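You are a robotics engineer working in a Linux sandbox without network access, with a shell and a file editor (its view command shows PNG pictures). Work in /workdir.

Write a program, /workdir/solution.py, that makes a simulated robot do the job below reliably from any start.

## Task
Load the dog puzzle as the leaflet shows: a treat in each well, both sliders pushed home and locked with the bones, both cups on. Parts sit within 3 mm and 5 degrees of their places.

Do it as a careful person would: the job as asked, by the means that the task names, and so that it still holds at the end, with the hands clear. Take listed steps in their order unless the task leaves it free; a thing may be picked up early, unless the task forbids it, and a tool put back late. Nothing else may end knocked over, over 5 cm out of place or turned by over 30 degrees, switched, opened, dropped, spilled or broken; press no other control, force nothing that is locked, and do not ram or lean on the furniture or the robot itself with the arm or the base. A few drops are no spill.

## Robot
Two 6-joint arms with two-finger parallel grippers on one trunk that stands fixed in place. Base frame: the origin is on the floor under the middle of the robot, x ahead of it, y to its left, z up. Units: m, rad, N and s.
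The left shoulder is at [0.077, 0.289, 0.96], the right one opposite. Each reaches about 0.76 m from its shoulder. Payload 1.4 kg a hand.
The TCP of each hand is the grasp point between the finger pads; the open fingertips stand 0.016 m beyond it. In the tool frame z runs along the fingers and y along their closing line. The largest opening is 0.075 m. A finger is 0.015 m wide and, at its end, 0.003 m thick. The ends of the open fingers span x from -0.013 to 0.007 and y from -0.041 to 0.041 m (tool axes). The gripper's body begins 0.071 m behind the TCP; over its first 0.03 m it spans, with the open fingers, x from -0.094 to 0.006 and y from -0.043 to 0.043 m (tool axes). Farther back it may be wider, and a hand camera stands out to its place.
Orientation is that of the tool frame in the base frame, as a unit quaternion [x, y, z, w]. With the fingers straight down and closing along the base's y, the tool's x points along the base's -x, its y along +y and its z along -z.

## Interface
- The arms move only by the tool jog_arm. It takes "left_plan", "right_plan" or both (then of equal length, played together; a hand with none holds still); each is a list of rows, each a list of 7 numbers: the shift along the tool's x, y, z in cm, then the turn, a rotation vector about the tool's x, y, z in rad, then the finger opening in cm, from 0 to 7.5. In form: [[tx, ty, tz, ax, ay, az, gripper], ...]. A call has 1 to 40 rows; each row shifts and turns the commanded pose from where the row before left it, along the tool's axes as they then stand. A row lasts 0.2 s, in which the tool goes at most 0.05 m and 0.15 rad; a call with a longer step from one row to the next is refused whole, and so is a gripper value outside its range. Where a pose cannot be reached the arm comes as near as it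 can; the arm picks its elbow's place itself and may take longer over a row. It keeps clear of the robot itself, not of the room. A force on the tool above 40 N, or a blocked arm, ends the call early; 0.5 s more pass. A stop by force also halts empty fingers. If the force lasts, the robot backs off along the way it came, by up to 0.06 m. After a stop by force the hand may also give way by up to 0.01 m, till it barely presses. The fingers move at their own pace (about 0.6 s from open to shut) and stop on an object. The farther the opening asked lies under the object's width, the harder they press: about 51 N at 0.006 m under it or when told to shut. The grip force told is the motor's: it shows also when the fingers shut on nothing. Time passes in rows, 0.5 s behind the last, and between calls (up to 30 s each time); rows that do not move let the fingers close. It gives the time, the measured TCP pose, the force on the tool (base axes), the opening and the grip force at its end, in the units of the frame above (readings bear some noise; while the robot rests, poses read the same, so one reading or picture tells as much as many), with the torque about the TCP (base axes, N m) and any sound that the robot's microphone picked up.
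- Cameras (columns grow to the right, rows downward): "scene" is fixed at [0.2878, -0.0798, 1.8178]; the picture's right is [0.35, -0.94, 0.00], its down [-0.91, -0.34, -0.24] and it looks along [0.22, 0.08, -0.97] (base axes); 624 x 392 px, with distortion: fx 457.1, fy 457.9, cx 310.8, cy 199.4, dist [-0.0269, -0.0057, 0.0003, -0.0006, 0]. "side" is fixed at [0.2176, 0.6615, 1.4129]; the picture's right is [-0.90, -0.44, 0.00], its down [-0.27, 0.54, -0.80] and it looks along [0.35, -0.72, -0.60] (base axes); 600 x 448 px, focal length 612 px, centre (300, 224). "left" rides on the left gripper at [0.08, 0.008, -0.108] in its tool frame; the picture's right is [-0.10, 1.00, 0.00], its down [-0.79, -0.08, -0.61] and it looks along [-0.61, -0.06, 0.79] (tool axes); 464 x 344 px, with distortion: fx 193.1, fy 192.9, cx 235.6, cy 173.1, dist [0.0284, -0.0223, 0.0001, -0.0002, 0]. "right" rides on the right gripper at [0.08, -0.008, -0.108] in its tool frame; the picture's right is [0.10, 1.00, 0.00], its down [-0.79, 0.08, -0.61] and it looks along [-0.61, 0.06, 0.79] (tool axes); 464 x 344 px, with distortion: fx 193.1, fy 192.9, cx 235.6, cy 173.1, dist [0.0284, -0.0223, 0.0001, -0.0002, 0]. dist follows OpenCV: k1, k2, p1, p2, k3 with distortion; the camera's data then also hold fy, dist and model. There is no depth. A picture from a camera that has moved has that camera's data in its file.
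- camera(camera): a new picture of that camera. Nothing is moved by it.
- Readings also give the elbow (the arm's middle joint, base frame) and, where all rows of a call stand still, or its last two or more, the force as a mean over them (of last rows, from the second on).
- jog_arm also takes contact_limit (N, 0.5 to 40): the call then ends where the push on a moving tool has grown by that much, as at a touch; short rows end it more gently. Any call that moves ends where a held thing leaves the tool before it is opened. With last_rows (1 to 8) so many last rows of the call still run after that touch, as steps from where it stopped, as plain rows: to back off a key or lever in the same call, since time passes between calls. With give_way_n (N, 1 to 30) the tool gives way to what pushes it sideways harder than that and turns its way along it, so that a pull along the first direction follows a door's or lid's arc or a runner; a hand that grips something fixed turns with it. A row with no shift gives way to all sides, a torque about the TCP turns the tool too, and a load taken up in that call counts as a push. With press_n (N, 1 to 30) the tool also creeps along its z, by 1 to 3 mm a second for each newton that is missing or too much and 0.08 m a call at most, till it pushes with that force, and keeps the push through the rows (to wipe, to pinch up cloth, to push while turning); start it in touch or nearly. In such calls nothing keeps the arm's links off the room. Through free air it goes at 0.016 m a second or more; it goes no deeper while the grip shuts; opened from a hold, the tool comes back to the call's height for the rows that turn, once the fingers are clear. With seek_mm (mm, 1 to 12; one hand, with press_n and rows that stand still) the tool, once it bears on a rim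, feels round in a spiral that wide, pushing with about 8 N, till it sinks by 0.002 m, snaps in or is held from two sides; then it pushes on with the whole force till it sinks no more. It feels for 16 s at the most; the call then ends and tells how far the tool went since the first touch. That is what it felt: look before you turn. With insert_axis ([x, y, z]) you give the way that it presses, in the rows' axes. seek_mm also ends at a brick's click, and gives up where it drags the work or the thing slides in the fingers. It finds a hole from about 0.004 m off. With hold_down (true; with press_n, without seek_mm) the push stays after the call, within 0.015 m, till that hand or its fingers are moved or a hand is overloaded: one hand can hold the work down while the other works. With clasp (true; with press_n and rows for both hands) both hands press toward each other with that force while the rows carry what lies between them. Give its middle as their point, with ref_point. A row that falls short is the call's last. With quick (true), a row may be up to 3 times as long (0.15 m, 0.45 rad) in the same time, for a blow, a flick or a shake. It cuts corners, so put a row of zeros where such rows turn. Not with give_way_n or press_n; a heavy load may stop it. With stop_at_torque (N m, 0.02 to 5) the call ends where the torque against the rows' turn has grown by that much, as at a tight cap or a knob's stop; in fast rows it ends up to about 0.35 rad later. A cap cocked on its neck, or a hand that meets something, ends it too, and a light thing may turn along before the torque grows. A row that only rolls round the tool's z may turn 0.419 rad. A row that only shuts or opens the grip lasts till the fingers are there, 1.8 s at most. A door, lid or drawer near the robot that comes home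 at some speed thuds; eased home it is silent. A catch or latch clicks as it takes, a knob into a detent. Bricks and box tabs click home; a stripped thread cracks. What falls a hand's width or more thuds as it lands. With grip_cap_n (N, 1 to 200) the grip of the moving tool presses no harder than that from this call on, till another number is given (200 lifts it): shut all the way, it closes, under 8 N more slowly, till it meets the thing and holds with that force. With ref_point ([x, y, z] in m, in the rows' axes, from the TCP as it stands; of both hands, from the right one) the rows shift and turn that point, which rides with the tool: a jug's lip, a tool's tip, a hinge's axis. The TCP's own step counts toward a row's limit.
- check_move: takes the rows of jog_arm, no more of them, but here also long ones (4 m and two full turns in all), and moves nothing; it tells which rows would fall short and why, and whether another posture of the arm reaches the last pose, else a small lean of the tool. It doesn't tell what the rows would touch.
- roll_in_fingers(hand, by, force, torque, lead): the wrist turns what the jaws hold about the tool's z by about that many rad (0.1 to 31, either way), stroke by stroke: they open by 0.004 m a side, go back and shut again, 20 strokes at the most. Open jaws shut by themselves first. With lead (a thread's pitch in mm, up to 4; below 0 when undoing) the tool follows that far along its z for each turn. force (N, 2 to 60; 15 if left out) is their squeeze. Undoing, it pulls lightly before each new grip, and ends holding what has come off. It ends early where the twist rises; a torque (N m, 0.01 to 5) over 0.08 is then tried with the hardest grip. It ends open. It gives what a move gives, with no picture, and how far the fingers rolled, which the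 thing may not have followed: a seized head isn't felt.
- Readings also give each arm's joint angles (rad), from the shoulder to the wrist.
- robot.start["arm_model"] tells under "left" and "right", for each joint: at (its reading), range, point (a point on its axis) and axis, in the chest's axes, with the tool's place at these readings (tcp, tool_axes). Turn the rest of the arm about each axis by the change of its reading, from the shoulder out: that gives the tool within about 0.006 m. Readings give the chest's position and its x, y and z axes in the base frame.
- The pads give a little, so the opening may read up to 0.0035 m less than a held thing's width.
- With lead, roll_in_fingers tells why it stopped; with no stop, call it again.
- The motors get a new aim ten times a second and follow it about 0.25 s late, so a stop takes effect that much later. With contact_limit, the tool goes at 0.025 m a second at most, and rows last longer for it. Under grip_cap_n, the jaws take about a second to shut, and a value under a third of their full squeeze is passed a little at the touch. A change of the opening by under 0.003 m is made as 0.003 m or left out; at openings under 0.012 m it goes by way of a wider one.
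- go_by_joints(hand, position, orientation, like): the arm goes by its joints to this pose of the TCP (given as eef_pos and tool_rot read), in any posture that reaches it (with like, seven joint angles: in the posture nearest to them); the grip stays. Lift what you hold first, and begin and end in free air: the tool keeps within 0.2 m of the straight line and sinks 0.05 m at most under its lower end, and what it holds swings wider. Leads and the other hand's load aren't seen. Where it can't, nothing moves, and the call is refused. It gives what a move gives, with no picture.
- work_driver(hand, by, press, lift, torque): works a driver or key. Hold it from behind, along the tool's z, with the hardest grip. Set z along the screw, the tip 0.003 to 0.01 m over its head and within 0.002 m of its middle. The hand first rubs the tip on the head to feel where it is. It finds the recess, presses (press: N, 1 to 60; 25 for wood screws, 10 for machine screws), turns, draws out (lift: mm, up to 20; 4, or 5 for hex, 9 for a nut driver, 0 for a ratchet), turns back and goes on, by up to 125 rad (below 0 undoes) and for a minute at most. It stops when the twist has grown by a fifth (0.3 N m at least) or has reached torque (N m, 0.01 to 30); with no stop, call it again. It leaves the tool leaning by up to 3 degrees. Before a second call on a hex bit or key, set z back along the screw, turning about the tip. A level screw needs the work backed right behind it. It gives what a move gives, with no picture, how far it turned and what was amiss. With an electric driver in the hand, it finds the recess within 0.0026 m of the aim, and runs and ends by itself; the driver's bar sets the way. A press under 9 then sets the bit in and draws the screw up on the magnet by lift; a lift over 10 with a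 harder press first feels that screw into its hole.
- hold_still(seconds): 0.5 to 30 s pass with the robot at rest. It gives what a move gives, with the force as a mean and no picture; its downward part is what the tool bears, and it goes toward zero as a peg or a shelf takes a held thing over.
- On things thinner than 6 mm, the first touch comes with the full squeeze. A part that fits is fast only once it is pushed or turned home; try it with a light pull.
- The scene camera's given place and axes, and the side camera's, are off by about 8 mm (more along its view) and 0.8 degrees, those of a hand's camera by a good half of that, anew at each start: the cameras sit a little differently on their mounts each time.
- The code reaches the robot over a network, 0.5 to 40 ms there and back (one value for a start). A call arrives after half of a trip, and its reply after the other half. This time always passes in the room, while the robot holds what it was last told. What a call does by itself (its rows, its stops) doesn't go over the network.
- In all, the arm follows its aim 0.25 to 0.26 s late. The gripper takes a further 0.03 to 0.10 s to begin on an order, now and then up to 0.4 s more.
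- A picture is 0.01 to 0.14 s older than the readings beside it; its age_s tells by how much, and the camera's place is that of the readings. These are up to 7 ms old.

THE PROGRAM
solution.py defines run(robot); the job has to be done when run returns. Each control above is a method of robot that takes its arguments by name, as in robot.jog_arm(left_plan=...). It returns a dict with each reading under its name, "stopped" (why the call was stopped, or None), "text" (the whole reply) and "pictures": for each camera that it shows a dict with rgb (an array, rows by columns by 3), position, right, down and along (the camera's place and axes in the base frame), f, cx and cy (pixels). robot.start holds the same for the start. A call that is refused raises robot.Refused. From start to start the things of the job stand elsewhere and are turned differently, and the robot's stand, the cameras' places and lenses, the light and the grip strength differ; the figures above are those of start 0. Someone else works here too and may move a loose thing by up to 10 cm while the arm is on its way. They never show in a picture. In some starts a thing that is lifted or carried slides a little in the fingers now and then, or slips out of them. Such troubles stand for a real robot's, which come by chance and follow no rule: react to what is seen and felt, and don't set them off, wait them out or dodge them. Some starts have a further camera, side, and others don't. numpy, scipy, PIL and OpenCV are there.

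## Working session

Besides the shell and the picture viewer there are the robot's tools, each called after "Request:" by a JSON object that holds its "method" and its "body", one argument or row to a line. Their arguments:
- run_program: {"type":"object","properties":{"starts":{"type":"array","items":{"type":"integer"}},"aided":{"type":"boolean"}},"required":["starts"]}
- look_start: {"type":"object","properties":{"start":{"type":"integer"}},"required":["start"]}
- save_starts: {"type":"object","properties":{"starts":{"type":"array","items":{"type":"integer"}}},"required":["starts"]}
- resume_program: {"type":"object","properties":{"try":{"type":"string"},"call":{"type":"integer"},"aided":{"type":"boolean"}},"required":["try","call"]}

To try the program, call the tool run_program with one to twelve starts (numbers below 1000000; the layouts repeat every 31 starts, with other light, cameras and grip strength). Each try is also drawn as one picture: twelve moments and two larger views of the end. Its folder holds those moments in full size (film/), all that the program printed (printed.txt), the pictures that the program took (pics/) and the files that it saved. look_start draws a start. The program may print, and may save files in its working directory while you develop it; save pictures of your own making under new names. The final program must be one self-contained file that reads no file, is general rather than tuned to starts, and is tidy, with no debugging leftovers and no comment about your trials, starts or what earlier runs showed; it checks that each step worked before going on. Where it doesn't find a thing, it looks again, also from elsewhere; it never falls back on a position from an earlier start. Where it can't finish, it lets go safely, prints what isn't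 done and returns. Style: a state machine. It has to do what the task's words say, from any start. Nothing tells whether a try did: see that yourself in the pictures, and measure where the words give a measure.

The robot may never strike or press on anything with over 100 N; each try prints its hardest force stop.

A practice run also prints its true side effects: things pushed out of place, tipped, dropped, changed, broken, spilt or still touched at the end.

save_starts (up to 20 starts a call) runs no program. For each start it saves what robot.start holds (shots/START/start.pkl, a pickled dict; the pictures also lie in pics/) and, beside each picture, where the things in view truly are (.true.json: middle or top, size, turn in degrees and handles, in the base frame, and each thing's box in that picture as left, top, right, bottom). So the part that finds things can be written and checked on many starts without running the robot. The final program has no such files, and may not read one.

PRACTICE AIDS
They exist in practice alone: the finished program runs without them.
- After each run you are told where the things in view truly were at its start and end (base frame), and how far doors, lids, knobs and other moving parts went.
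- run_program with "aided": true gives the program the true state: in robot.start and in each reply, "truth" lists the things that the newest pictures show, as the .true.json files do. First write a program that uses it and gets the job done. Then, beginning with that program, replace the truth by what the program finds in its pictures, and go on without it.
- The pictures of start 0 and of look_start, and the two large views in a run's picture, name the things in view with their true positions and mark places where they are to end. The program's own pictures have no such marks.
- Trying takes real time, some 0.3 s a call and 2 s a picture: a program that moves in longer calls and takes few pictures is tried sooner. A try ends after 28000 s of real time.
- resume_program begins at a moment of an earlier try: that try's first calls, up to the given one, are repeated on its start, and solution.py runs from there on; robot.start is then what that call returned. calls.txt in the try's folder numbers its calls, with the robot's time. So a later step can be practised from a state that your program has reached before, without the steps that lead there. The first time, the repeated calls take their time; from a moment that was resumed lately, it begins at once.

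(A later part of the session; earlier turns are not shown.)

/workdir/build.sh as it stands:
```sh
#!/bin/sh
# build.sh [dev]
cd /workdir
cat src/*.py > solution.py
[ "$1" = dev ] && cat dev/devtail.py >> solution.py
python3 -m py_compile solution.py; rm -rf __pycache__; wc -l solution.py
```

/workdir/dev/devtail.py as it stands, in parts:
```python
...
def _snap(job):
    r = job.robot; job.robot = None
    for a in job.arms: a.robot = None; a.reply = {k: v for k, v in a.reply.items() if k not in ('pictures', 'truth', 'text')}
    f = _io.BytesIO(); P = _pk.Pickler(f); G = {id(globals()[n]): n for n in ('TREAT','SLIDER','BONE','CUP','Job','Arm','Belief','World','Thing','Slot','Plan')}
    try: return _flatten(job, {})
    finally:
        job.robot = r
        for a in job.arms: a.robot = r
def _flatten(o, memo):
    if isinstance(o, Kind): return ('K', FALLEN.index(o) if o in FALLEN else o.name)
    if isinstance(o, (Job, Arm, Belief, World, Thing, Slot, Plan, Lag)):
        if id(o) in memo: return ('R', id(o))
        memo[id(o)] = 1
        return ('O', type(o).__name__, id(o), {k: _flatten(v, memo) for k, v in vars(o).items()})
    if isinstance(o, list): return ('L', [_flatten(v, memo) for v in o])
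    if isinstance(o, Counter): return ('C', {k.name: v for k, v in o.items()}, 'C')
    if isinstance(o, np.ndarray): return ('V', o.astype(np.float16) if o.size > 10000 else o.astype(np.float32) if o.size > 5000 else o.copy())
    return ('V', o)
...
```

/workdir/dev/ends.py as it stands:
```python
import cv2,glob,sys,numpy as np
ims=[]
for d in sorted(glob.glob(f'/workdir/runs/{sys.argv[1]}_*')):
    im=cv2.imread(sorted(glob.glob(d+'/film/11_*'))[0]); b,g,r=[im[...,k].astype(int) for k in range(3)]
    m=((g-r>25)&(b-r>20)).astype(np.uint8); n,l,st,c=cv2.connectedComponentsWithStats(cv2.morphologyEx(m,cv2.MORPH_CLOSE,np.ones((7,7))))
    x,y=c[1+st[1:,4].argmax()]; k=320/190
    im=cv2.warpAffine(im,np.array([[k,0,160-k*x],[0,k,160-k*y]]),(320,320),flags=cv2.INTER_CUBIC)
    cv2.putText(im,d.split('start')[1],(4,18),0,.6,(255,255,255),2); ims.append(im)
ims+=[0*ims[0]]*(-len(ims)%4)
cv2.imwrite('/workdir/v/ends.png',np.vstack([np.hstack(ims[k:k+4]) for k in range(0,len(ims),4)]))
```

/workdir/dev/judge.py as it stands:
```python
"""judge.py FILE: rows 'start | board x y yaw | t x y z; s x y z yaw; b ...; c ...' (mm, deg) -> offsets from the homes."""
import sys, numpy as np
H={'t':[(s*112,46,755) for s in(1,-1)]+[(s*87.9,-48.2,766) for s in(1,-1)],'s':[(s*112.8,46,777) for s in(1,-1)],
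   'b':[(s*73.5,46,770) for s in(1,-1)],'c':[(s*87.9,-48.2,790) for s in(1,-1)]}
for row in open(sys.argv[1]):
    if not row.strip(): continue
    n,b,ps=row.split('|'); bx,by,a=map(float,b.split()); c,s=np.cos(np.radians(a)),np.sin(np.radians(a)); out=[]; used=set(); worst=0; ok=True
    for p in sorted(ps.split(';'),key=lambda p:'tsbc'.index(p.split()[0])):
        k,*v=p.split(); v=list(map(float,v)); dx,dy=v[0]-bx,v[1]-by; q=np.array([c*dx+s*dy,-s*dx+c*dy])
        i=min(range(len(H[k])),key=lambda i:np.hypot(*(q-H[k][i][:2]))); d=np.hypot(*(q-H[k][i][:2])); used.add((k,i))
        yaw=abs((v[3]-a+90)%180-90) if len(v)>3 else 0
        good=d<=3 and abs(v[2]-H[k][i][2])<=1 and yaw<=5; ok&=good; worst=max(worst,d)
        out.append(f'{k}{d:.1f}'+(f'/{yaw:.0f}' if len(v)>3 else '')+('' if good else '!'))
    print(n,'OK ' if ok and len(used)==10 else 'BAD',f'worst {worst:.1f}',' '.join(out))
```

Request:
{"method": "run_program", "body": {
  "starts": [1013,1014,1015,1016,1017,1018,1019,1020,1021,1022,1023,1024]
}}

```text
start 1013: the program ran to its end; ended at 814 s after 425 calls; force stops 0; side effects: none; picture: runs/029_start1013/film.png
truly, at the start (base frame, m): dog puzzle board middle [0.45, 0.235, 0.757], turned -107.0 degrees; liver treat middle [0.41, -0.006, 0.75], turned 48.0 degrees; liver treat middle [0.431, -0.054, 0.75], turned -90.0 degrees; liver treat middle [0.431, -0.106, 0.75], turned -90.0 degrees; liver treat middle [0.339, -0.121, 0.746], turned -157.0 degrees; puzzle slider middle [0.489, 0.005, 0.757], turned 151.0 degrees; puzzle cup middle [0.585, -0.012, 0.766], turned 13.0 degrees; locking bone middle [0.487, -0.08, 0.765], turned -90.0 degrees; puzzle slider middle [0.499, -0.148, 0.757], turned -90.0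 degrees; puzzle cup middle [0.569, -0.121, 0.766], turned -179.0 degrees; locking bone middle [0.667, -0.109, 0.761], turned -64.0 degrees; puzzle parts tray middle [0.505, -0.08, 0.746], turned -90.0 degrees
truly, at the end (base frame, m): dog puzzle board middle [0.45, 0.235, 0.757], turned -107.0 degrees; liver treat middle [0.461, 0.115, 0.755], turned 21.0 degrees; liver treat middle [0.527, 0.328, 0.755], turned -57.0 degrees; liver treat middle [0.378, 0.165, 0.766], turned -67.0 degrees; liver treat middle [0.43, 0.333, 0.766], turned 167.0 degrees; puzzle slider middle [0.528, 0.329, 0.777], turned -107.0 degrees; puzzle cup middle [0.379, 0.164, 0.79], turned 16.0 degrees; locking bone middle [0.516, 0.292, 0.77], turned -107.0 degrees; puzzle slider middle [0.46, 0.114, 0.777], turned 73.0 degrees; puzzle cup middle [0.43, 0.333, 0.79], turned -93.0 degrees; locking bone middle [0.472, 0.151, 0.77], turned 73.0 degrees; small yellow t-shirt middle [0.562, 0.591, 0.774], its own corners (two of the hem, then the upper outer ends) [[0.562, 0.522, 0.742], [0.562, 0.579, 0.741], [0.656, 0.62, 0.741], [0.48, 0.532, 0.745]], the middle of its top edge [0.567, 0.682, 0.741], 21% lying open
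The puzzle is loaded.

start 1014: the program ran to its end; ended at 890 s after 461 calls; force stops 0; side effects: none; picture: runs/029_start1014/film.png
truly, at the start (base frame, m): dog puzzle board middle [0.385, 0.187, 0.757], turned 154.0 degrees; liver treat middle [0.431, -0.052, 0.75], turned -90.0 degrees; liver treat middle [0.449, -0.12, 0.75], turned 89.0 degrees; liver treat middle [0.409, -0.118, 0.75], turned 15.0 degrees; liver treat middle [0.372, -0.245, 0.746], turned -172.0 degrees; puzzle slider middle [0.499, -0.062, 0.757], turned -90.0 degrees; puzzle cup middle [0.571, -0.07, 0.766], turned -90.0 degrees; locking bone middle [0.487, -0.13, 0.765], turned -90.0 degrees; puzzle slider middle [0.499, -0.198, 0.757], turned -90.0 degrees; puzzle cup middle [0.588, -0.2, 0.766], turned -116.0 degrees; locking bone middle [0.663, -0.11, 0.761], turned 71.0 degrees; puzzle parts tray middle [0.505, -0.13, 0.746], turned -90.0 degrees
truly, at the end (base frame, m): dog puzzle board middle [0.385, 0.187, 0.757], turned 154.0 degrees; liver treat middle [0.328, 0.269, 0.766], turned -56.0 degrees; liver treat middle [0.264, 0.198, 0.755], turned 13.0 degrees; liver treat middle [0.485, 0.191, 0.766], turned 18.0 degrees; liver treat middle [0.464, 0.096, 0.755], turned -139.0 degrees; puzzle slider middle [0.264, 0.197, 0.777], turned -26.0 degrees; puzzle cup middle [0.485, 0.19, 0.79], turned -77.0 degrees; locking bone middle [0.43, 0.113, 0.77], turned -26.0 degrees; puzzle slider middle [0.466, 0.096, 0.777], turned -26.0 degrees; puzzle cup middle [0.328, 0.268, 0.79], turned -44.0 degrees; locking bone middle [0.298, 0.179, 0.77], turned 153.0 degrees; small yellow t-shirt middle [0.562, 0.541, 0.774], its own corners (two of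 the hem, then the upper outer ends) [[0.562, 0.472, 0.742], [0.562, 0.529, 0.741], [0.656, 0.57, 0.741], [0.48, 0.482, 0.745]], the middle of its top edge [0.567, 0.632, 0.741], 21% lying open; puzzle parts tray middle [0.505, -0.13, 0.746], turned -90.0 degrees
The puzzle is loaded.

start 1015: the program ran to its end; ended at 985 s after 496 calls; force stops 0; side effects: none; picture: runs/029_start1015/film.png
truly, at the start (base frame, m): dog puzzle board middle [0.49, 0.135, 0.757], turned -90.0 degrees; liver treat middle [0.431, -0.102, 0.75], turned -90.0 degrees; liver treat middle [0.405, -0.162, 0.75], turned 19.0 degrees; liver treat middle [0.407, -0.215, 0.75], turned -124.0 degrees; liver treat middle [0.374, -0.273, 0.746], turned -114.0 degrees; puzzle slider middle [0.492, -0.101, 0.757], turned -102.0 degrees; puzzle cup middle [0.588, -0.126, 0.766], turned -61.0 degrees; locking bone middle [0.487, -0.18, 0.765], turned -90.0 degrees; puzzle slider middle [0.499, -0.248, 0.757], turned -90.0 degrees; puzzle cup middle [0.585, -0.211, 0.766], turned 104.0 degrees; locking bone middle [0.667, -0.246, 0.761], turned -44.0 degrees; puzzle parts tray middle [0.505, -0.18, 0.746], turned -90.0 degrees
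truly, at the end (base frame, m): dog puzzle board middle [0.49, 0.135, 0.757], turned -90.0 degrees; liver treat middle [0.442, 0.048, 0.766], turned -79.0 degrees; liver treat middle [0.537, 0.022, 0.755], turned 81.0 degrees; liver treat middle [0.442, 0.223, 0.766], turned -39.0 degrees; liver treat middle [0.538, 0.248, 0.755], turned -3.0 degrees; puzzle slider middle [0.536, 0.022, 0.777], turned -90.0 degrees; puzzle cup middle [0.443, 0.224, 0.79], turned -41.0 degrees; locking bone middle [0.536, 0.209, 0.77], turned 90.0 degrees; puzzle slider middle [0.537, 0.248, 0.777], turned -90.0 degrees; puzzle cup middle [0.444, 0.047, 0.79], turned 135.0 degrees; locking bone middle [0.537, 0.062, 0.77], turned 90.0 degrees; small yellow t-shirt middle [0.562, 0.491, 0.774], its own corners (two of the hem, then the upper outer ends) [[0.562, 0.422, 0.742], [0.562, 0.479, 0.741], [0.656, 0.52, 0.741], [0.48, 0.432, 0.745]], the middle of its top edge [0.567, 0.582, 0.741], 21% lying open; puzzle parts tray middle [0.505, -0.18, 0.746], turned -90.0 degrees
grasp ended early: the treat is not between the fingers
insert ended early: something is under the hand
The puzzle is loaded.

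start 1016: the program ran to its end; ended at 909 s after 457 calls; force stops 0; side effects: none; picture: runs/029_start1016/film.png
truly, at the start (base frame, m): dog puzzle board middle [0.47, 0.179, 0.757], turned 165.0 degrees; liver treat middle [0.441, -0.04, 0.75], turned -138.0 degrees; liver treat middle [0.431, -0.104, 0.75], turned -90.0 degrees; liver treat middle [0.424, -0.165, 0.75], turned 142.0 degrees; liver treat middle [0.374, -0.007, 0.746], turned 45.0 degrees; puzzle slider middle [0.499, -0.062, 0.757], turned -90.0 degrees; puzzle cup middle [0.571, -0.07, 0.766], turned -90.0 degrees; locking bone middle [0.487, -0.13, 0.765], turned -90.0 degrees; puzzle slider middle [0.499, -0.198, 0.757], turned -90.0 degrees; puzzle cup middle [0.572, -0.171, 0.766], turned -59.0 degrees; locking bone middle [0.677, -0.149, 0.761], turned 12.0 degrees; puzzle parts tray middle [0.505, -0.13, 0.746], turned -90.0 degrees
truly, at the end (base frame, m): dog puzzle board middle [0.47, 0.179, 0.757], turned 165.0 degrees; liver treat middle [0.568, 0.203, 0.766], turned -101.0 degrees; liver treat middle [0.35, 0.163, 0.755], turned -125.0 degrees; liver treat middle [0.566, 0.105, 0.755], turned 120.0 degrees; liver treat middle [0.398, 0.248, 0.766], turned 51.0 degrees; puzzle slider middle [0.567, 0.106, 0.777], turned -15.0 degrees; puzzle cup middle [0.568, 0.202, 0.79], turned -34.0 degrees; locking bone middle [0.386, 0.153, 0.77], turned -14.0 degrees; puzzle slider middle [0.348, 0.163, 0.777], turned -15.0 degrees; puzzle cup middle [0.396, 0.247, 0.79], turned 9.0 degrees; locking bone middle [0.528, 0.115, 0.77], turned 165.0 degrees; small yellow t-shirt middle [0.562, 0.541, 0.774], its own corners (two of the hem, then the upper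 outer ends) [[0.562, 0.472, 0.742], [0.562, 0.529, 0.741], [0.656, 0.57, 0.741], [0.48, 0.482, 0.745]], the middle of its top edge [0.567, 0.632, 0.741], 21% lying open; puzzle parts tray middle [0.505, -0.13, 0.746], turned -90.0 degrees
grasp ended early: the slider is not between the fingers
The puzzle is loaded.

start 1017: the program ran to its end; ended at 886 s after 445 calls; force stops 0; side effects: none; picture: runs/029_start1017/film.png
truly, at the start (base frame, m): dog puzzle board middle [0.49, 0.185, 0.757], turned -90.0 degrees; liver treat middle [0.408, -0.053, 0.75], turned -87.0 degrees; liver treat middle [0.406, -0.098, 0.75], turned -159.0 degrees; liver treat middle [0.431, -0.156, 0.75], turned -90.0 degrees; liver treat middle [0.312, -0.205, 0.746], turned 112.0 degrees; puzzle slider middle [0.499, -0.062, 0.757], turned -90.0 degrees; puzzle cup middle [0.571, -0.07, 0.766], turned -90.0 degrees; locking bone middle [0.487, -0.13, 0.765], turned -90.0 degrees; puzzle slider middle [0.499, -0.198, 0.757], turned -90.0 degrees; puzzle cup middle [0.571, -0.19, 0.766], turned -90.0 degrees; locking bone middle [0.639, -0.128, 0.761], turned 53.0 degrees; puzzle parts tray middle [0.505, -0.13, 0.746], turned -90.0 degrees
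truly, at the end (base frame, m): dog puzzle board middle [0.49, 0.185, 0.757], turned -90.0 degrees; liver treat middle [0.443, 0.097, 0.766], turned -116.0 degrees; liver treat middle [0.535, 0.296, 0.755], turned -159.0 degrees; liver treat middle [0.443, 0.273, 0.766], turned -18.0 degrees; liver treat middle [0.536, 0.073, 0.755], turned 173.0 degrees; puzzle slider middle [0.537, 0.072, 0.777], turned -90.0 degrees; puzzle cup middle [0.443, 0.272, 0.79], turned -29.0 degrees; locking bone middle [0.535, 0.259, 0.77], turned 91.0 degrees; puzzle slider middle [0.536, 0.298, 0.777], turned 90.0 degrees; puzzle cup middle [0.443, 0.098, 0.79], turned -59.0 degrees; locking bone middle [0.536, 0.112, 0.77], turned 90.0 degrees; small yellow t-shirt middle [0.562, 0.541, 0.774], its own corners (two of the hem, then the upper outer ends) [[0.562, 0.472, 0.742], [0.562, 0.529, 0.741], [0.656, 0.57, 0.741], [0.48, 0.482, 0.745]], the middle of its top edge [0.567, 0.632, 0.741], 21% lying open; puzzle parts tray middle [0.505, -0.13, 0.746], turned -90.0 degrees
The puzzle is loaded.

start 1018: the program ran to its end; ended at 994 s after 497 calls; force stops 0; side effects: none; picture: runs/029_start1018/film.png
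truly, at the start (base frame, m): dog puzzle board middle [0.494, 0.083, 0.757], turned -101.0 degrees; liver treat middle [0.462, -0.162, 0.75], turned -40.0 degrees; liver treat middle [0.481, -0.204, 0.75], turned -90.0 degrees; liver treat middle [0.481, -0.256, 0.75], turned -90.0 degrees; liver treat middle [0.392, -0.137, 0.746], turned 102.0 degrees; puzzle slider middle [0.549, -0.162, 0.757], turned -90.0 degrees; puzzle cup middle [0.621, -0.17, 0.766], turned -90.0 degrees; locking bone middle [0.537, -0.23, 0.765], turned -90.0 degrees; puzzle slider middle [0.549, -0.298, 0.757], turned -90.0 degrees; puzzle cup middle [0.641, -0.313, 0.766], turned 136.0 degrees; locking bone middle [0.729, -0.28, 0.761], turned -55.0 degrees; puzzle parts tray middle [0.555, -0.23, 0.746], turned -90.0 degrees
truly, at the end (base frame, m): dog puzzle board middle [0.494, 0.083, 0.757], turned -101.0 degrees; liver treat middle [0.56, 0.184, 0.755], turned 48.0 degrees; liver treat middle [0.43, 0.005, 0.766], turned -30.0 degrees; liver treat middle [0.463, 0.177, 0.766], turned 15.0 degrees; liver treat middle [0.519, -0.035, 0.755], turned 101.0 degrees; puzzle slider middle [0.519, -0.037, 0.777], turned -101.0 degrees; puzzle cup middle [0.431, 0.005, 0.79], turned -61.0 degrees; locking bone middle [0.526, 0.003, 0.77], turned -102.0 degrees; puzzle slider middle [0.56, 0.185, 0.777], turned -101.0 degrees; puzzle cup middle [0.462, 0.178, 0.79], turned -155.0 degrees; locking bone middle [0.552, 0.147, 0.77], turned 80.0 degrees; small yellow t-shirt middle [0.612, 0.441, 0.774], its own corners (two of the hem, then the upper outer ends) [[0.612, 0.372, 0.742], [0.612, 0.429, 0.741], [0.706, 0.47, 0.741], [0.53, 0.382, 0.745]], the middle of its top edge [0.617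, 0.532, 0.741], 21% lying open; puzzle parts tray middle [0.555, -0.23, 0.746], turned -90.0 degrees
grasp ended early: the treat is not between the fingers
grasp ended early: the bone is not between the fingers
The puzzle is loaded.

start 1019: the program ran to its end; ended at 968 s after 475 calls; force stops 0; side effects: none; picture: runs/029_start1019/film.png
truly, at the start (base frame, m): dog puzzle board middle [0.49, 0.135, 0.757], turned -90.0 degrees; liver treat middle [0.412, -0.114, 0.75], turned 157.0 degrees; liver treat middle [0.431, -0.154, 0.75], turned -90.0 degrees; liver treat middle [0.431, -0.206, 0.75], turned -90.0 degrees; liver treat middle [0.405, -0.277, 0.75], turned -176.0 degrees; puzzle slider middle [0.499, -0.112, 0.757], turned -90.0 degrees; puzzle cup middle [0.571, -0.12, 0.766], turned -90.0 degrees; locking bone middle [0.487, -0.18, 0.765], turned -90.0 degrees; puzzle slider middle [0.499, -0.248, 0.757], turned -90.0 degrees; puzzle cup middle [0.571, -0.24, 0.766], turned -90.0 degrees; locking bone middle [0.56, -0.18, 0.765], turned -90.0 degrees; puzzle parts tray middle [0.505, -0.18, 0.746], turned -90.0 degrees
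truly, at the end (base frame, m): dog puzzle board middle [0.49, 0.135, 0.757], turned -90.0 degrees; liver treat middle [0.537, 0.247, 0.755], turned 156.0 degrees; liver treat middle [0.443, 0.047, 0.766], turned -19.0 degrees; liver treat middle [0.442, 0.223, 0.766], turned -19.0 degrees; liver treat middle [0.535, 0.023, 0.755], turned -107.0 degrees; puzzle slider middle [0.535, 0.022, 0.777], turned -90.0 degrees; puzzle cup middle [0.442, 0.222, 0.79], turned -29.0 degrees; locking bone middle [0.536, 0.208, 0.77], turned -90.0 degrees; puzzle slider middle [0.537, 0.248, 0.777], turned -90.0 degrees; puzzle cup middle [0.442, 0.048, 0.79], turned -19.0 degrees; locking bone middle [0.536, 0.061, 0.77], turned 91.0 degrees; small yellow t-shirt middle [0.562, 0.491, 0.774], its own corners (two of the hem, then the upper outer ends) [[0.562, 0.422, 0.742], [0.562, 0.479, 0.741], [0.656, 0.52, 0.741], [0.48, 0.432, 0.745]], the middle of its top edge [0.567, 0.582, 0.741], 21% lying open; puzzle parts tray middle [0.505, -0.18, 0.746], turned -90.0 degrees
The puzzle is loaded.

start 1020: the program ran to its end; ended at 818 s after 419 calls; force stops 0; side effects: none; picture: runs/029_start1020/film.png
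truly, at the start (base frame, m): dog puzzle board middle [0.432, 0.189, 0.757], turned -32.0 degrees; liver treat middle [0.431, -0.052, 0.75], turned -90.0 degrees; liver treat middle [0.431, -0.104, 0.75], turned -90.0 degrees; liver treat middle [0.431, -0.156, 0.75], turned -90.0 degrees; liver treat middle [0.288, -0.107, 0.746], turned -97.0 degrees; puzzle slider middle [0.499, -0.062, 0.757], turned -90.0 degrees; puzzle cup middle [0.571, -0.07, 0.766], turned -90.0 degrees; locking bone middle [0.487, -0.13, 0.765], turned -90.0 degrees; puzzle slider middle [0.499, -0.198, 0.757], turned -90.0 degrees; puzzle cup middle [0.676, -0.189, 0.762], turned -60.0 degrees; locking bone middle [0.56, -0.13, 0.765], turned -90.0 degrees; puzzle parts tray middle [0.505, -0.13, 0.746], turned -90.0 degrees
truly, at the end (base frame, m): dog puzzle board middle [0.432, 0.189, 0.757], turned -32.0 degrees; liver treat middle [0.481, 0.102, 0.766], turned -73.0 degrees; liver treat middle [0.362, 0.288, 0.755], turned -2.0 degrees; liver treat middle [0.553, 0.167, 0.755], turned -2.0 degrees; liver treat middle [0.333, 0.195, 0.766], turned -139.0 degrees; puzzle slider middle [0.361, 0.288, 0.777], turned -32.0 degrees; puzzle cup middle [0.481, 0.102, 0.79], turned -62.0 degrees; locking bone middle [0.394, 0.267, 0.77], turned 148.0 degrees; puzzle slider middle [0.553, 0.168, 0.777], turned -32.0 degrees; puzzle cup middle [0.332, 0.196, 0.79], turned 4.0 degrees; locking bone middle [0.519, 0.189, 0.77], turned 148.0 degrees; small yellow t-shirt middle [0.562, 0.541, 0.774], its own corners (two of the hem, then the upper outer ends) [[0.562, 0.472, 0.742], [0.562, 0.529, 0.741], [0.656, 0.57, 0.741], [0.48, 0.482, 0.745]], the middle of its top edge [0.567,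 0.632, 0.741], 21% lying open; puzzle parts tray middle [0.505, -0.13, 0.746], turned -90.0 degrees
The puzzle is loaded.

start 1021: the program ran to its end; ended at 910 s after 462 calls; force stops 0; side effects: none; picture: runs/029_start1021/film.png
truly, at the start (base frame, m): dog puzzle board middle [0.49, 0.185, 0.757], turned -90.0 degrees; liver treat middle [0.431, -0.052, 0.75], turned -90.0 degrees; liver treat middle [0.431, -0.104, 0.75], turned -90.0 degrees; liver treat middle [0.431, -0.156, 0.75], turned -90.0 degrees; liver treat middle [0.371, -0.143, 0.746], turned -144.0 degrees; puzzle slider middle [0.499, -0.062, 0.757], turned -90.0 degrees; puzzle cup middle [0.571, -0.07, 0.766], turned -90.0 degrees; locking bone middle [0.487, -0.13, 0.765], turned -90.0 degrees; puzzle slider middle [0.499, -0.198, 0.757], turned -90.0 degrees; puzzle cup middle [0.566, -0.173, 0.766], turned 179.0 degrees; locking bone middle [0.654, -0.177, 0.761], turned -168.0 degrees; puzzle parts tray middle [0.505, -0.13, 0.746], turned -90.0 degrees
truly, at the end (base frame, m): dog puzzle board middle [0.49, 0.185, 0.757], turned -90.0 degrees; liver treat middle [0.442, 0.097, 0.766], turned -79.0 degrees; liver treat middle [0.537, 0.297, 0.755], turned -49.0 degrees; liver treat middle [0.442, 0.273, 0.766], turned -9.0 degrees; liver treat middle [0.537, 0.074, 0.755], turned -144.0 degrees; puzzle slider middle [0.536, 0.072, 0.777], turned -90.0 degrees; puzzle cup middle [0.441, 0.274, 0.79], turned -30.0 degrees; locking bone middle [0.536, 0.259, 0.77], turned 90.0 degrees; puzzle slider middle [0.537, 0.298, 0.777], turned 90.0 degrees; puzzle cup middle [0.442, 0.098, 0.79], turned -141.0 degrees; locking bone middle [0.536, 0.112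, 0.77], turned -90.0 degrees; small yellow t-shirt middle [0.562, 0.541, 0.774], its own corners (two of the hem, then the upper outer ends) [[0.562, 0.472, 0.742], [0.562, 0.529, 0.741], [0.656, 0.57, 0.741], [0.48, 0.482, 0.745]], the middle of its top edge [0.567, 0.632, 0.741], 21% lying open; puzzle parts tray middle [0.505, -0.13, 0.746], turned -90.0 degrees
The puzzle is loaded.

start 1022: the program ran to its end; ended at 868 s after 444 calls; force stops 0; side effects: none; picture: runs/029_start1022/film.png
truly, at the start (base frame, m): dog puzzle board middle [0.49, 0.085, 0.757], turned -90.0 degrees; liver treat middle [0.431, -0.152, 0.75], turned -90.0 degrees; liver treat middle [0.411, -0.207, 0.75], turned -23.0 degrees; liver treat middle [0.431, -0.256, 0.75], turned -90.0 degrees; liver treat middle [0.359, -0.259, 0.746], turned -20.0 degrees; puzzle slider middle [0.499, -0.162, 0.757], turned -90.0 degrees; puzzle cup middle [0.572, -0.195, 0.766], turned 171.0 degrees; locking bone middle [0.505, -0.23, 0.765], turned 82.0 degrees; puzzle slider middle [0.499, -0.298, 0.757], turned -90.0 degrees; puzzle cup middle [0.571, -0.29, 0.766], turned -90.0 degrees; locking bone middle [0.675, -0.294, 0.761], turned 176.0 degrees; puzzle parts tray middle [0.505, -0.23, 0.746], turned -90.0 degrees
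truly, at the end (base frame, m): dog puzzle board middle [0.49, 0.085, 0.757], turned -90.0 degrees; liver treat middle [0.537, -0.027, 0.755], turned -91.0 degrees; liver treat middle [0.536, 0.197, 0.755], turned 66.0 degrees; liver treat middle [0.442, -0.002, 0.766], turned -10.0 degrees; liver treat middle [0.443, 0.172, 0.766], turned 40.0 degrees; puzzle slider middle [0.537, 0.198, 0.777], turned -90.0 degrees; puzzle cup middle [0.441, 0.172, 0.79], turned -145.0 degrees; locking bone middle [0.536, 0.011, 0.77], turned 90.0 degrees; puzzle slider middle [0.537, -0.028, 0.777], turned -90.0 degrees; puzzle cup middle [0.443, -0.003, 0.79], turned -31.0 degrees; locking bone middle [0.536, 0.159, 0.77], turned -90.0 degrees; small yellow t-shirt middle [0.562, 0.441, 0.774], its own corners (two of the hem, then the upper outer ends) [[0.562, 0.372, 0.742], [0.562, 0.429, 0.741], [0.656, 0.47, 0.741], [0.48, 0.382, 0.745]], the middle of its top edge [0.567, 0.532, 0.741], 21% lying open; puzzle parts tray middle [0.505, -0.23, 0.746], turned -90.0 degrees
The puzzle is loaded.

start 1023: the program ran to its end; ended at 1597 s after 580 calls; force stops 0; side effects: none; picture: runs/029_start1023/film.png
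truly, at the start (base frame, m): dog puzzle board middle [0.526, 0.186, 0.757], turned -93.0 degrees; liver treat middle [0.487, -0.042, 0.75], turned 102.0 degrees; liver treat middle [0.489, -0.114, 0.75], turned 125.0 degrees; liver treat middle [0.481, -0.156, 0.75], turned -90.0 degrees; liver treat middle [0.428, -0.023, 0.746], turned 163.0 degrees; puzzle slider middle [0.549, -0.062, 0.757], turned -90.0 degrees; puzzle cup middle [0.621, -0.07, 0.766], turned -90.0 degrees; locking bone middle [0.537, -0.13, 0.765], turned -90.0 degrees; puzzle slider middle [0.549, -0.198, 0.757], turned -90.0 degrees; puzzle cup middle [0.721, -0.206, 0.762], turned -168.0 degrees; locking bone middle [0.682, -0.132, 0.761], turned -96.0 degrees; puzzle parts tray middle [0.555, -0.13, 0.746], turned -90.0 degrees
truly, at the end (base frame, m): dog puzzle board middle [0.526, 0.186, 0.757], turned -93.0 degrees; liver treat middle [0.482, 0.277, 0.766], turned 134.0 degrees; liver treat middle [0.578, 0.296, 0.755], turned -138.0 degrees; liver treat middle [0.566, 0.072, 0.755], turned -54.0 degrees; liver treat middle [0.475, 0.099, 0.766], turned 139.0 degrees; puzzle slider middle [0.565, 0.07, 0.777], turned -93.0 degrees; puzzle cup middle [0.369, 0.005, 0.762], turned -50.0 degrees; locking bone middle [0.575, 0.257, 0.77], turned 86.0 degrees; puzzle slider middle [0.578, 0.296, 0.777], turned 87.0 degrees; puzzle cup middle [0.721, -0.206, 0.762], turned -168.0 degrees; locking bone middle [0.735, -0.134, 0.751], turned -109.0 degrees; small yellow t-shirt middle [0.612, 0.541, 0.774], its own corners (two of the hem, then the upper outer ends) [[0.612, 0.472, 0.742], [0.612, 0.529, 0.741], [0.706, 0.57, 0.741], [0.53, 0.482, 0.745]], the middle of its top edge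 [0.617, 0.632, 0.741], 21% lying open
insert ended early: stopped in row 8 (left hand): the held thing left the tool; the commanded pose is now the measured one
lift ended early: stopped in row 8 (right hand): the held thing left the tool; the commanded pose is now the measured one
Not done: right bone, left cup, right cup

start 1024: the program ran to its end; ended at 928 s after 484 calls; force stops 0; side effects: none; picture: runs/029_start1024/film.png
truly, at the start (base frame, m): dog puzzle board middle [0.467, 0.189, 0.757], turned -98.0 degrees; liver treat middle [0.45, -0.039, 0.75], turned -110.0 degrees; liver treat middle [0.431, -0.104, 0.75], turned -90.0 degrees; liver treat middle [0.411, -0.147, 0.75], turned 27.0 degrees; liver treat middle [0.351, -0.072, 0.746], turned 84.0 degrees; puzzle slider middle [0.499, -0.062, 0.757], turned -90.0 degrees; puzzle cup middle [0.571, -0.07, 0.766], turned -90.0 degrees; locking bone middle [0.487, -0.13, 0.765], turned -90.0 degrees; puzzle slider middle [0.499, -0.198, 0.757], turned -90.0 degrees; puzzle cup middle [0.661, -0.198, 0.762], turned -11.0 degrees; locking bone middle [0.639, -0.126, 0.761], turned 115.0 degrees; puzzle parts tray middle [0.505, -0.13, 0.746], turned -90.0 degrees
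truly, at the end (base frame, m): dog puzzle board middle [0.467, 0.189, 0.757], turned -98.0 degrees; liver treat middle [0.498, 0.071, 0.755], turned -98.0 degrees; liver treat middle [0.527, 0.294, 0.755], turned -37.0 degrees; liver treat middle [0.431, 0.283, 0.766], turned 110.0 degrees; liver treat middle [0.407, 0.108, 0.766], turned 96.0 degrees; puzzle slider middle [0.498, 0.071, 0.777], turned -98.0 degrees; puzzle cup middle [0.408, 0.108, 0.79], turned -66.0 degrees; locking bone middle [0.522, 0.256, 0.77], turned 82.0 degrees; puzzle slider middle [0.528, 0.295, 0.777], turned 82.0 degrees; puzzle cup middle [0.431, 0.283, 0.79], turned 83.0 degrees; locking bone middle [0.503, 0.11, 0.77], turned -97.0 degrees; small yellow t-shirt middle [0.562, 0.541, 0.774], its own corners (two of the hem, then the upper outer ends) [[0.562, 0.472, 0.742], [0.562, 0.529, 0.741], [0.656, 0.57, 0.741], [0.48, 0.482, 0.745]], the middle of its top edge [0.567, 0.632, 0.741], 21% lying open; puzzle parts tray middle [0.505, -0.13, 0.746], turned -90.0 degrees
The puzzle is loaded.
```

```bash
cd /workdir; cat > dev/end029.txt <<'EOF'
1013|450 235 -107|t 461 115 755;t 527 328 755;t 378 165 766;t 430 333 766;s 528 329 777 -107;c 379 164 790;b 516 292 770 -107;s 460 114 777 73;c 430 333 790;b 472 151 770 73
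1014|385 187 154|t 328 269 766;t 264 198 755;t 485 191 766;t 464 96 755;s 264 197 777 -26;c 485 190 790;b 430 113 770 -26;s 466 96 777 -26;c 328 268 790;b 298 179 770 153
1015|490 135 -90|t 442 48 766;t 537 22 755;t 442 223 766;t 538 248 755;s 536 22 777 -90;c 443 224 790;b 536 209 770 90;s 537 248 777 -90;c 444 47 790;b 537 62 770 90
1016|470 179 165|t 568 203 766;t 350 163 755;t 566 105 755;t 398 248 766;s 567 106 777 -15;c 568 202 790;b 386 153 770 -14;s 348 163 777 -15;c 396 247 790;b 528 115 770 165
1017|490 185 -90|t 443 97 766;t 535 296 755;t 443 273 766;t 536 73 755;s 537 72 777 -90;c 443 272 790;b 535 259 770 91;s 536 298 777 90;c 443 98 790;b 536 112 770 90
1018|494 83 -101|t 560 184 755;t 430 5 766;t 463 177 766;t 519 -35 755;s 519 -37 777 -101;c 431 5 790;b 526 3 770 -102;s 560 185 777 -101;c 462 178 790;b 552 147 770 80
1019|490 135 -90|t 537 247 755;t 443 47 766;t 442 223 766;t 535 23 755;s 535 22 777 -90;c 442 222 790;b 536 208 770 -90;s 537 248 777 -90;c 442 48 790;b 536 61 770 91
1020|432 189 -32|t 481 102 766;t 362 288 755;t 553 167 755;t 333 195 766;s 361 288 777 -32;c 481 102 790;b 394 267 770 148;s 553 168 777 -32;c 332 196 790;b 519 189 770 148
1021|490 185 -90|t 442 97 766;t 537 297 755;t 442 273 766;t 537 74 755;s 536 72 777 -90;c 441 274 790;b 536 259 770 90;s 537 298 777 90;c 442 98 790;b 536 112 770 -90
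1022|490 85 -90|t 537 -27 755;t 536 197 755;t 442 -2 766;t 443 172 766;s 537 198 777 -90;c 441 172 790;b 536 11 770 90;s 537 -28 777 -90;c 443 -3 790;b 536 159 770 -90
1023|526 186 -93|t 482 277 766;t 578 296 755;t 566 72 755;t 475 99 766;s 565 70 777 -93;c 369 5 762;b 575 257 770 86;s 578 296 777 87;c 721 -206 762;b 735 -134 751 -109
1024|467 189 -98|t 498 71 755;t 527 294 755;t 431 283 766;t 407 108 766;s 498 71 777 -98;c 408 108 790;b 522 256 770 82;s 528 295 777 82;c 431 283 790;b 503 110 770 -97
EOF
python3 dev/judge.py dev/end029.txt; python3 dev/ends.py 029
```

```text
1013 OK  worst 1.3 t0.6 t0.7 t0.2 t0.4 s1.1/0 s1.1/0 b0.5/0 b0.6/0 c1.3 c0.4
1014 BAD worst 3.3 t0.9 t3.3! t0.8 t1.6 s2.0/0 s0.3/0 b1.0/0 b1.4/1 c1.8 c1.2
1015 OK  worst 2.2 t0.9 t1.4 t0.2 t2.2 s0.2/0 s1.0/0 b0.5/0 b1.1/0 c1.6 c2.2
1016 OK  worst 2.0 t0.6 t0.6 t0.6 t0.5 s0.6/0 s1.4/0 b1.2/1 b1.2/0 c1.0 c2.0
1017 OK  worst 1.5 t1.2 t1.4 t1.2 t0.0 s1.0/0 s0.2/0 b1.1/1 b0.5/0 c1.5 c1.5
1018 OK  worst 1.6 t0.6 t0.9 t1.6 t1.4 s1.5/0 s0.7/0 b1.3/1 b1.3/1 c1.4 c1.5
1019 OK  worst 1.2 t1.0 t1.2 t0.2 t1.0 s1.0/0 s1.0/0 b0.5/0 b0.5/1 c0.9 c0.9
1020 OK  worst 2.3 t0.5 t0.9 t2.3 t1.1 s0.4/0 s1.0/0 b0.1/0 b0.3/0 c0.5 c1.3
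1021 OK  worst 1.4 t0.2 t1.0 t0.2 t1.4 s0.2/0 s1.0/0 b0.5/0 b0.5/0 c1.4 c0.9
1022 OK  worst 1.5 t1.0 t0.0 t0.9 t1.5 s1.0/0 s1.0/0 b0.5/0 b0.5/0 c1.2 c1.2
1023 BAD worst 394.3 t0.8 t0.6 t0.3 t2.5 s1.4/0 s0.3/0 b0.8/1 b295.8/16! c141.6! c394.3!
1024 OK  worst 1.2 t1.2 t1.2 t0.6 t0.7 s1.2/0 s0.7/0 b1.0/0 b0.7/1 c1.2 c0.6
```

View /workdir/runs/029_start1023/film.png

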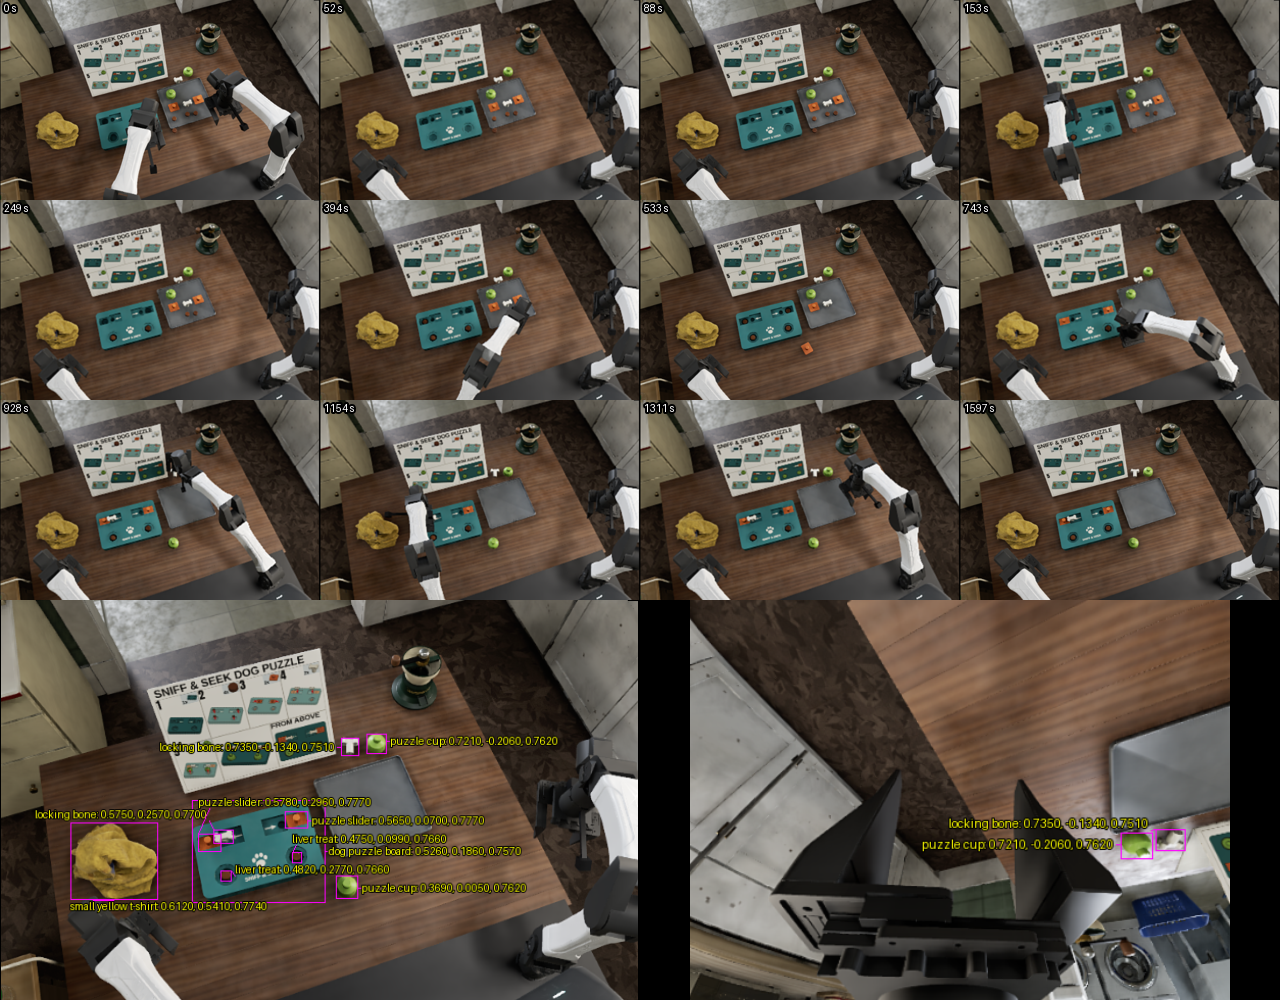

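```bash
cd /workdir; cp solution.py bak/solution_028.py; for a in 153.5 153.75; do grep ^1014 dev/end029.txt | sed "s/385 187 154/385 187 $a/" > /tmp/j.txt; echo -n "board yaw $a: "; python3 dev/judge.py /tmp/j.txt; done; ./build.sh dev
```

```text
board yaw 153.5: 1014 OK  worst 2.2 t0.4 t2.2 t0.2 t0.7 s1.0/0 s0.8/0 b0.3/0 b0.8/0 c0.9 c1.4
board yaw 153.75: 1014 OK  worst 2.7 t0.5 t2.7 t0.4 t1.1 s1.5/0 s0.2/0 b0.6/0 b1.0/1 c1.4 c1.2
2344 solution.py
```

Request:
{"method": "run_program", "body": {
  "starts": [1023],
  "aided": true
}}

```text
start 1023: the program ran to its end; ended at 0 s after 1 calls; force stops 0; side effects: none; picture: runs/030_start1023/film.png
truly, at the start (base frame, m): dog puzzle board middle [0.526, 0.186, 0.757], turned -93.0 degrees; liver treat middle [0.487, -0.042, 0.75], turned 102.0 degrees; liver treat middle [0.489, -0.114, 0.75], turned 125.0 degrees; liver treat middle [0.481, -0.156, 0.75], turned -90.0 degrees; liver treat middle [0.428, -0.023, 0.746], turned 163.0 degrees; puzzle slider middle [0.549, -0.062, 0.757], turned -90.0 degrees; puzzle cup middle [0.621, -0.07, 0.766], turned -90.0 degrees; locking bone middle [0.537, -0.13, 0.765], turned -90.0 degrees; puzzle slider middle [0.549, -0.198, 0.757], turned -90.0 degrees; puzzle cup middle [0.721, -0.206, 0.762], turned -168.0 degrees; locking bone middle [0.682, -0.132, 0.761], turned -96.0 degrees; puzzle parts tray middle [0.555, -0.13, 0.746], turned -90.0 degrees
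truly, at the end (base frame, m): dog puzzle board middle [0.526, 0.186, 0.757], turned -93.0 degrees; liver treat middle [0.487, -0.042, 0.75], turned 102.0 degrees; liver treat middle [0.489, -0.114, 0.75], turned 125.0 degrees; liver treat middle [0.481, -0.156, 0.75], turned -90.0 degrees; liver treat middle [0.428, -0.023, 0.746], turned 163.0 degrees; puzzle slider middle [0.549, -0.062, 0.757], turned -90.0 degrees; puzzle cup middle [0.621, -0.07, 0.766], turned -90.0 degrees; locking bone middle [0.537, -0.13, 0.765], turned -90.0 degrees; puzzle slider middle [0.549, -0.198, 0.757], turned -90.0 degrees; puzzle cup middle [0.721, -0.206, 0.762], turned -168.0 degrees; locking bone middle [0.682, -0.132, 0.761], turned -96.0 degrees; puzzle parts tray middle [0.555, -0.13, 0.746], turned -90.0 degrees

    state = getattr(self, state.name.lower())()
  File "solution.py", line 2199, in g
    _LOG['states'].append((len(_LOG['calls']), name, zlib.compress(_pk.dumps(_snap(s)), 1)))
                                                                   ~~~~~~~~~^^^^^^^^^^
_pickle.PicklingError: Can't pickle <class '<run_path>.Trouble'>: import of module '<run_path>' failed

END truth BAD s359/3!z-20t0 s134/3!z-20t0 b389/3!z-5t0 b242/3!z-5t0 c373/0!z-24t0 c226/0!z-24t0
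END cpu 0s clock 0 calls 1 pics 1
```

```bash
cd /workdir; sed -i "s/for k, v in vars(o).items()})/for k, v in vars(o).items() if k != 'troubles'})/" dev/devtail.py; sed -i "s/job.robot = r$/job.robot = r; job.troubles = (Trouble, r.Refused)/" dev/devtail.py; grep -n "troubles" dev/devtail.py | cut -c1-170; ./build.sh dev
```

```text
32:        job.robot = r; job.troubles = (Trouble, r.Refused)
39:        return ('O', type(o).__name__, id(o), {k: _flatten(v, memo) for k, v in vars(o).items() if k != 'troubles'})
186:            job = _restore(_pk.loads(zlib.decompress(base64.b64decode(_RESUME[1]))), {}); job.robot = r; job.troubles = (Trouble, r.Refused)
2344 solution.py
```

Request:
{"method": "run_program", "body": {
  "starts": [1023],
  "aided": true
}}

```text
start 1023: the program ran to its end; ended at 1451 s after 640 calls; force stops 0; side effects: none; picture: runs/031_start1023/film.png
truly, at the start (base frame, m): dog puzzle board middle [0.526, 0.186, 0.757], turned -93.0 degrees; liver treat middle [0.487, -0.042, 0.75], turned 102.0 degrees; liver treat middle [0.489, -0.114, 0.75], turned 125.0 degrees; liver treat middle [0.481, -0.156, 0.75], turned -90.0 degrees; liver treat middle [0.428, -0.023, 0.746], turned 163.0 degrees; puzzle slider middle [0.549, -0.062, 0.757], turned -90.0 degrees; puzzle cup middle [0.621, -0.07, 0.766], turned -90.0 degrees; locking bone middle [0.537, -0.13, 0.765], turned -90.0 degrees; puzzle slider middle [0.549, -0.198, 0.757], turned -90.0 degrees; puzzle cup middle [0.721, -0.206, 0.762], turned -168.0 degrees; locking bone middle [0.682, -0.132, 0.761], turned -96.0 degrees; puzzle parts tray middle [0.555, -0.13, 0.746], turned -90.0 degrees
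truly, at the end (base frame, m): dog puzzle board middle [0.526, 0.186, 0.757], turned -93.0 degrees; liver treat middle [0.481, 0.277, 0.766], turned 136.0 degrees; liver treat middle [0.577, 0.295, 0.755], turned -139.0 degrees; liver treat middle [0.566, 0.071, 0.755], turned -40.0 degrees; liver treat middle [0.473, 0.1, 0.766], turned 140.0 degrees; puzzle slider middle [0.565, 0.07, 0.777], turned -93.0 degrees; puzzle cup middle [0.473, 0.101, 0.79], turned -63.0 degrees; locking bone middle [0.575, 0.256, 0.77], turned 87.0 degrees; puzzle slider middle [0.578, 0.296, 0.777], turned 87.0 degrees; puzzle cup middle [0.721, -0.206, 0.762], turned -168.0 degrees; locking bone middle [0.568, 0.109, 0.77], turned 88.0 degrees; small yellow t-shirt middle [0.612, 0.541, 0.774], its own corners (two of the hem, then the upper outer ends) [[0.612, 0.472, 0.742], [0.612, 0.529, 0.741], [0.706, 0.57, 0.741], [0.53, 0.482, 0.745]], the middle of its top edge [0.617, 0.632, 0.741], 21% lying open
Not done: left cup
END truth BAD t2 t1 t1 t1 s0/0 s1/0 b1/0 b1/1 c176/0!z0t0 c0/0
END cpu 114s clock 1451.1 calls 640 pics 191
```

```bash
cd /workdir; grep -E "^\[|plan|board \[|early|stopped|FALLEN" runs/031_start1023/log.txt | tail -32 | cut -c1-200; grep -E "board \[" runs/031_start1023/log.txt | head -3 | cut -c1-260; grep -n "track cup" runs/031_start1023/log.txt | awk '$4 ~ /7[0-9][0-9]/' | cut -c1-150 | head
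```

```text
    plan 3.7 left bone [301.4  43.2 740. ] tilt 21 yaw -90 w 45 
[132] call 424 t=882 GRASP
[133] call 431 t=891 LIFT
[134] call 433 t=894 CARRY
[135] call 436 t=903 INSERT
[136] call 445 t=914 LIFT
[137] call 447 t=916 CARRY
[138] call 450 t=920 INSERT
[139] call 459 t=936 RELEASE
[140] call 461 t=939 CHOOSE
[141] call 461 t=939 INSPECT
[142] call 464 t=942 CHOOSE
    plan 6.3 right cup [612.6 -74.7 744. ] tilt 28 yaw 20 w 18 
[143] call 464 t=942 APPROACH
    plan 5.7 right cup [612.4 -76.2 744. ] tilt 28 yaw 20 w 18 
[144] call 468 t=959 GRASP
[145] call 473 t=966 LIFT
[146] call 475 t=969 CARRY
[147] call 477 t=975 INSERT
[148] call 484 t=986 RELEASE
[149] call 486 t=989 CHOOSE
[150] call 486 t=989 INSPECT
[151] call 488 t=991 CHOOSE
[152] call 488 t=991 SURVEY
    board [520.2 180.5] -93.5 tray [ 543.5 -134.1] 
[153] call 490 t=999 CHOOSE
[154] call 490 t=999 SEARCH
[155] call 563 t=1214 SURVEY
    board [520.2 180.7] -93.4 tray [ 543.5 -134.1] 
[156] call 565 t=1218 CHOOSE
[157] call 565 t=1218 SEARCH
[158] call 638 t=1447 FINISH
    board [518.1 180.6] -93.4 tray [ 543.9 -134. ] s(538,-203)0.95 s(540,-67)0.93 b(670,-138)0.78 b(526,-134)0.76 c(612,-77)0.64 t(479,-120)0.78 t(474,-43)0.69 t(418,-29)0.69
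    board [520.2 180.5] -93.5 tray [ 543.5 -134.1] 
    board [520.2 180.7] -93.4 tray [ 543.5 -134.1] 
```

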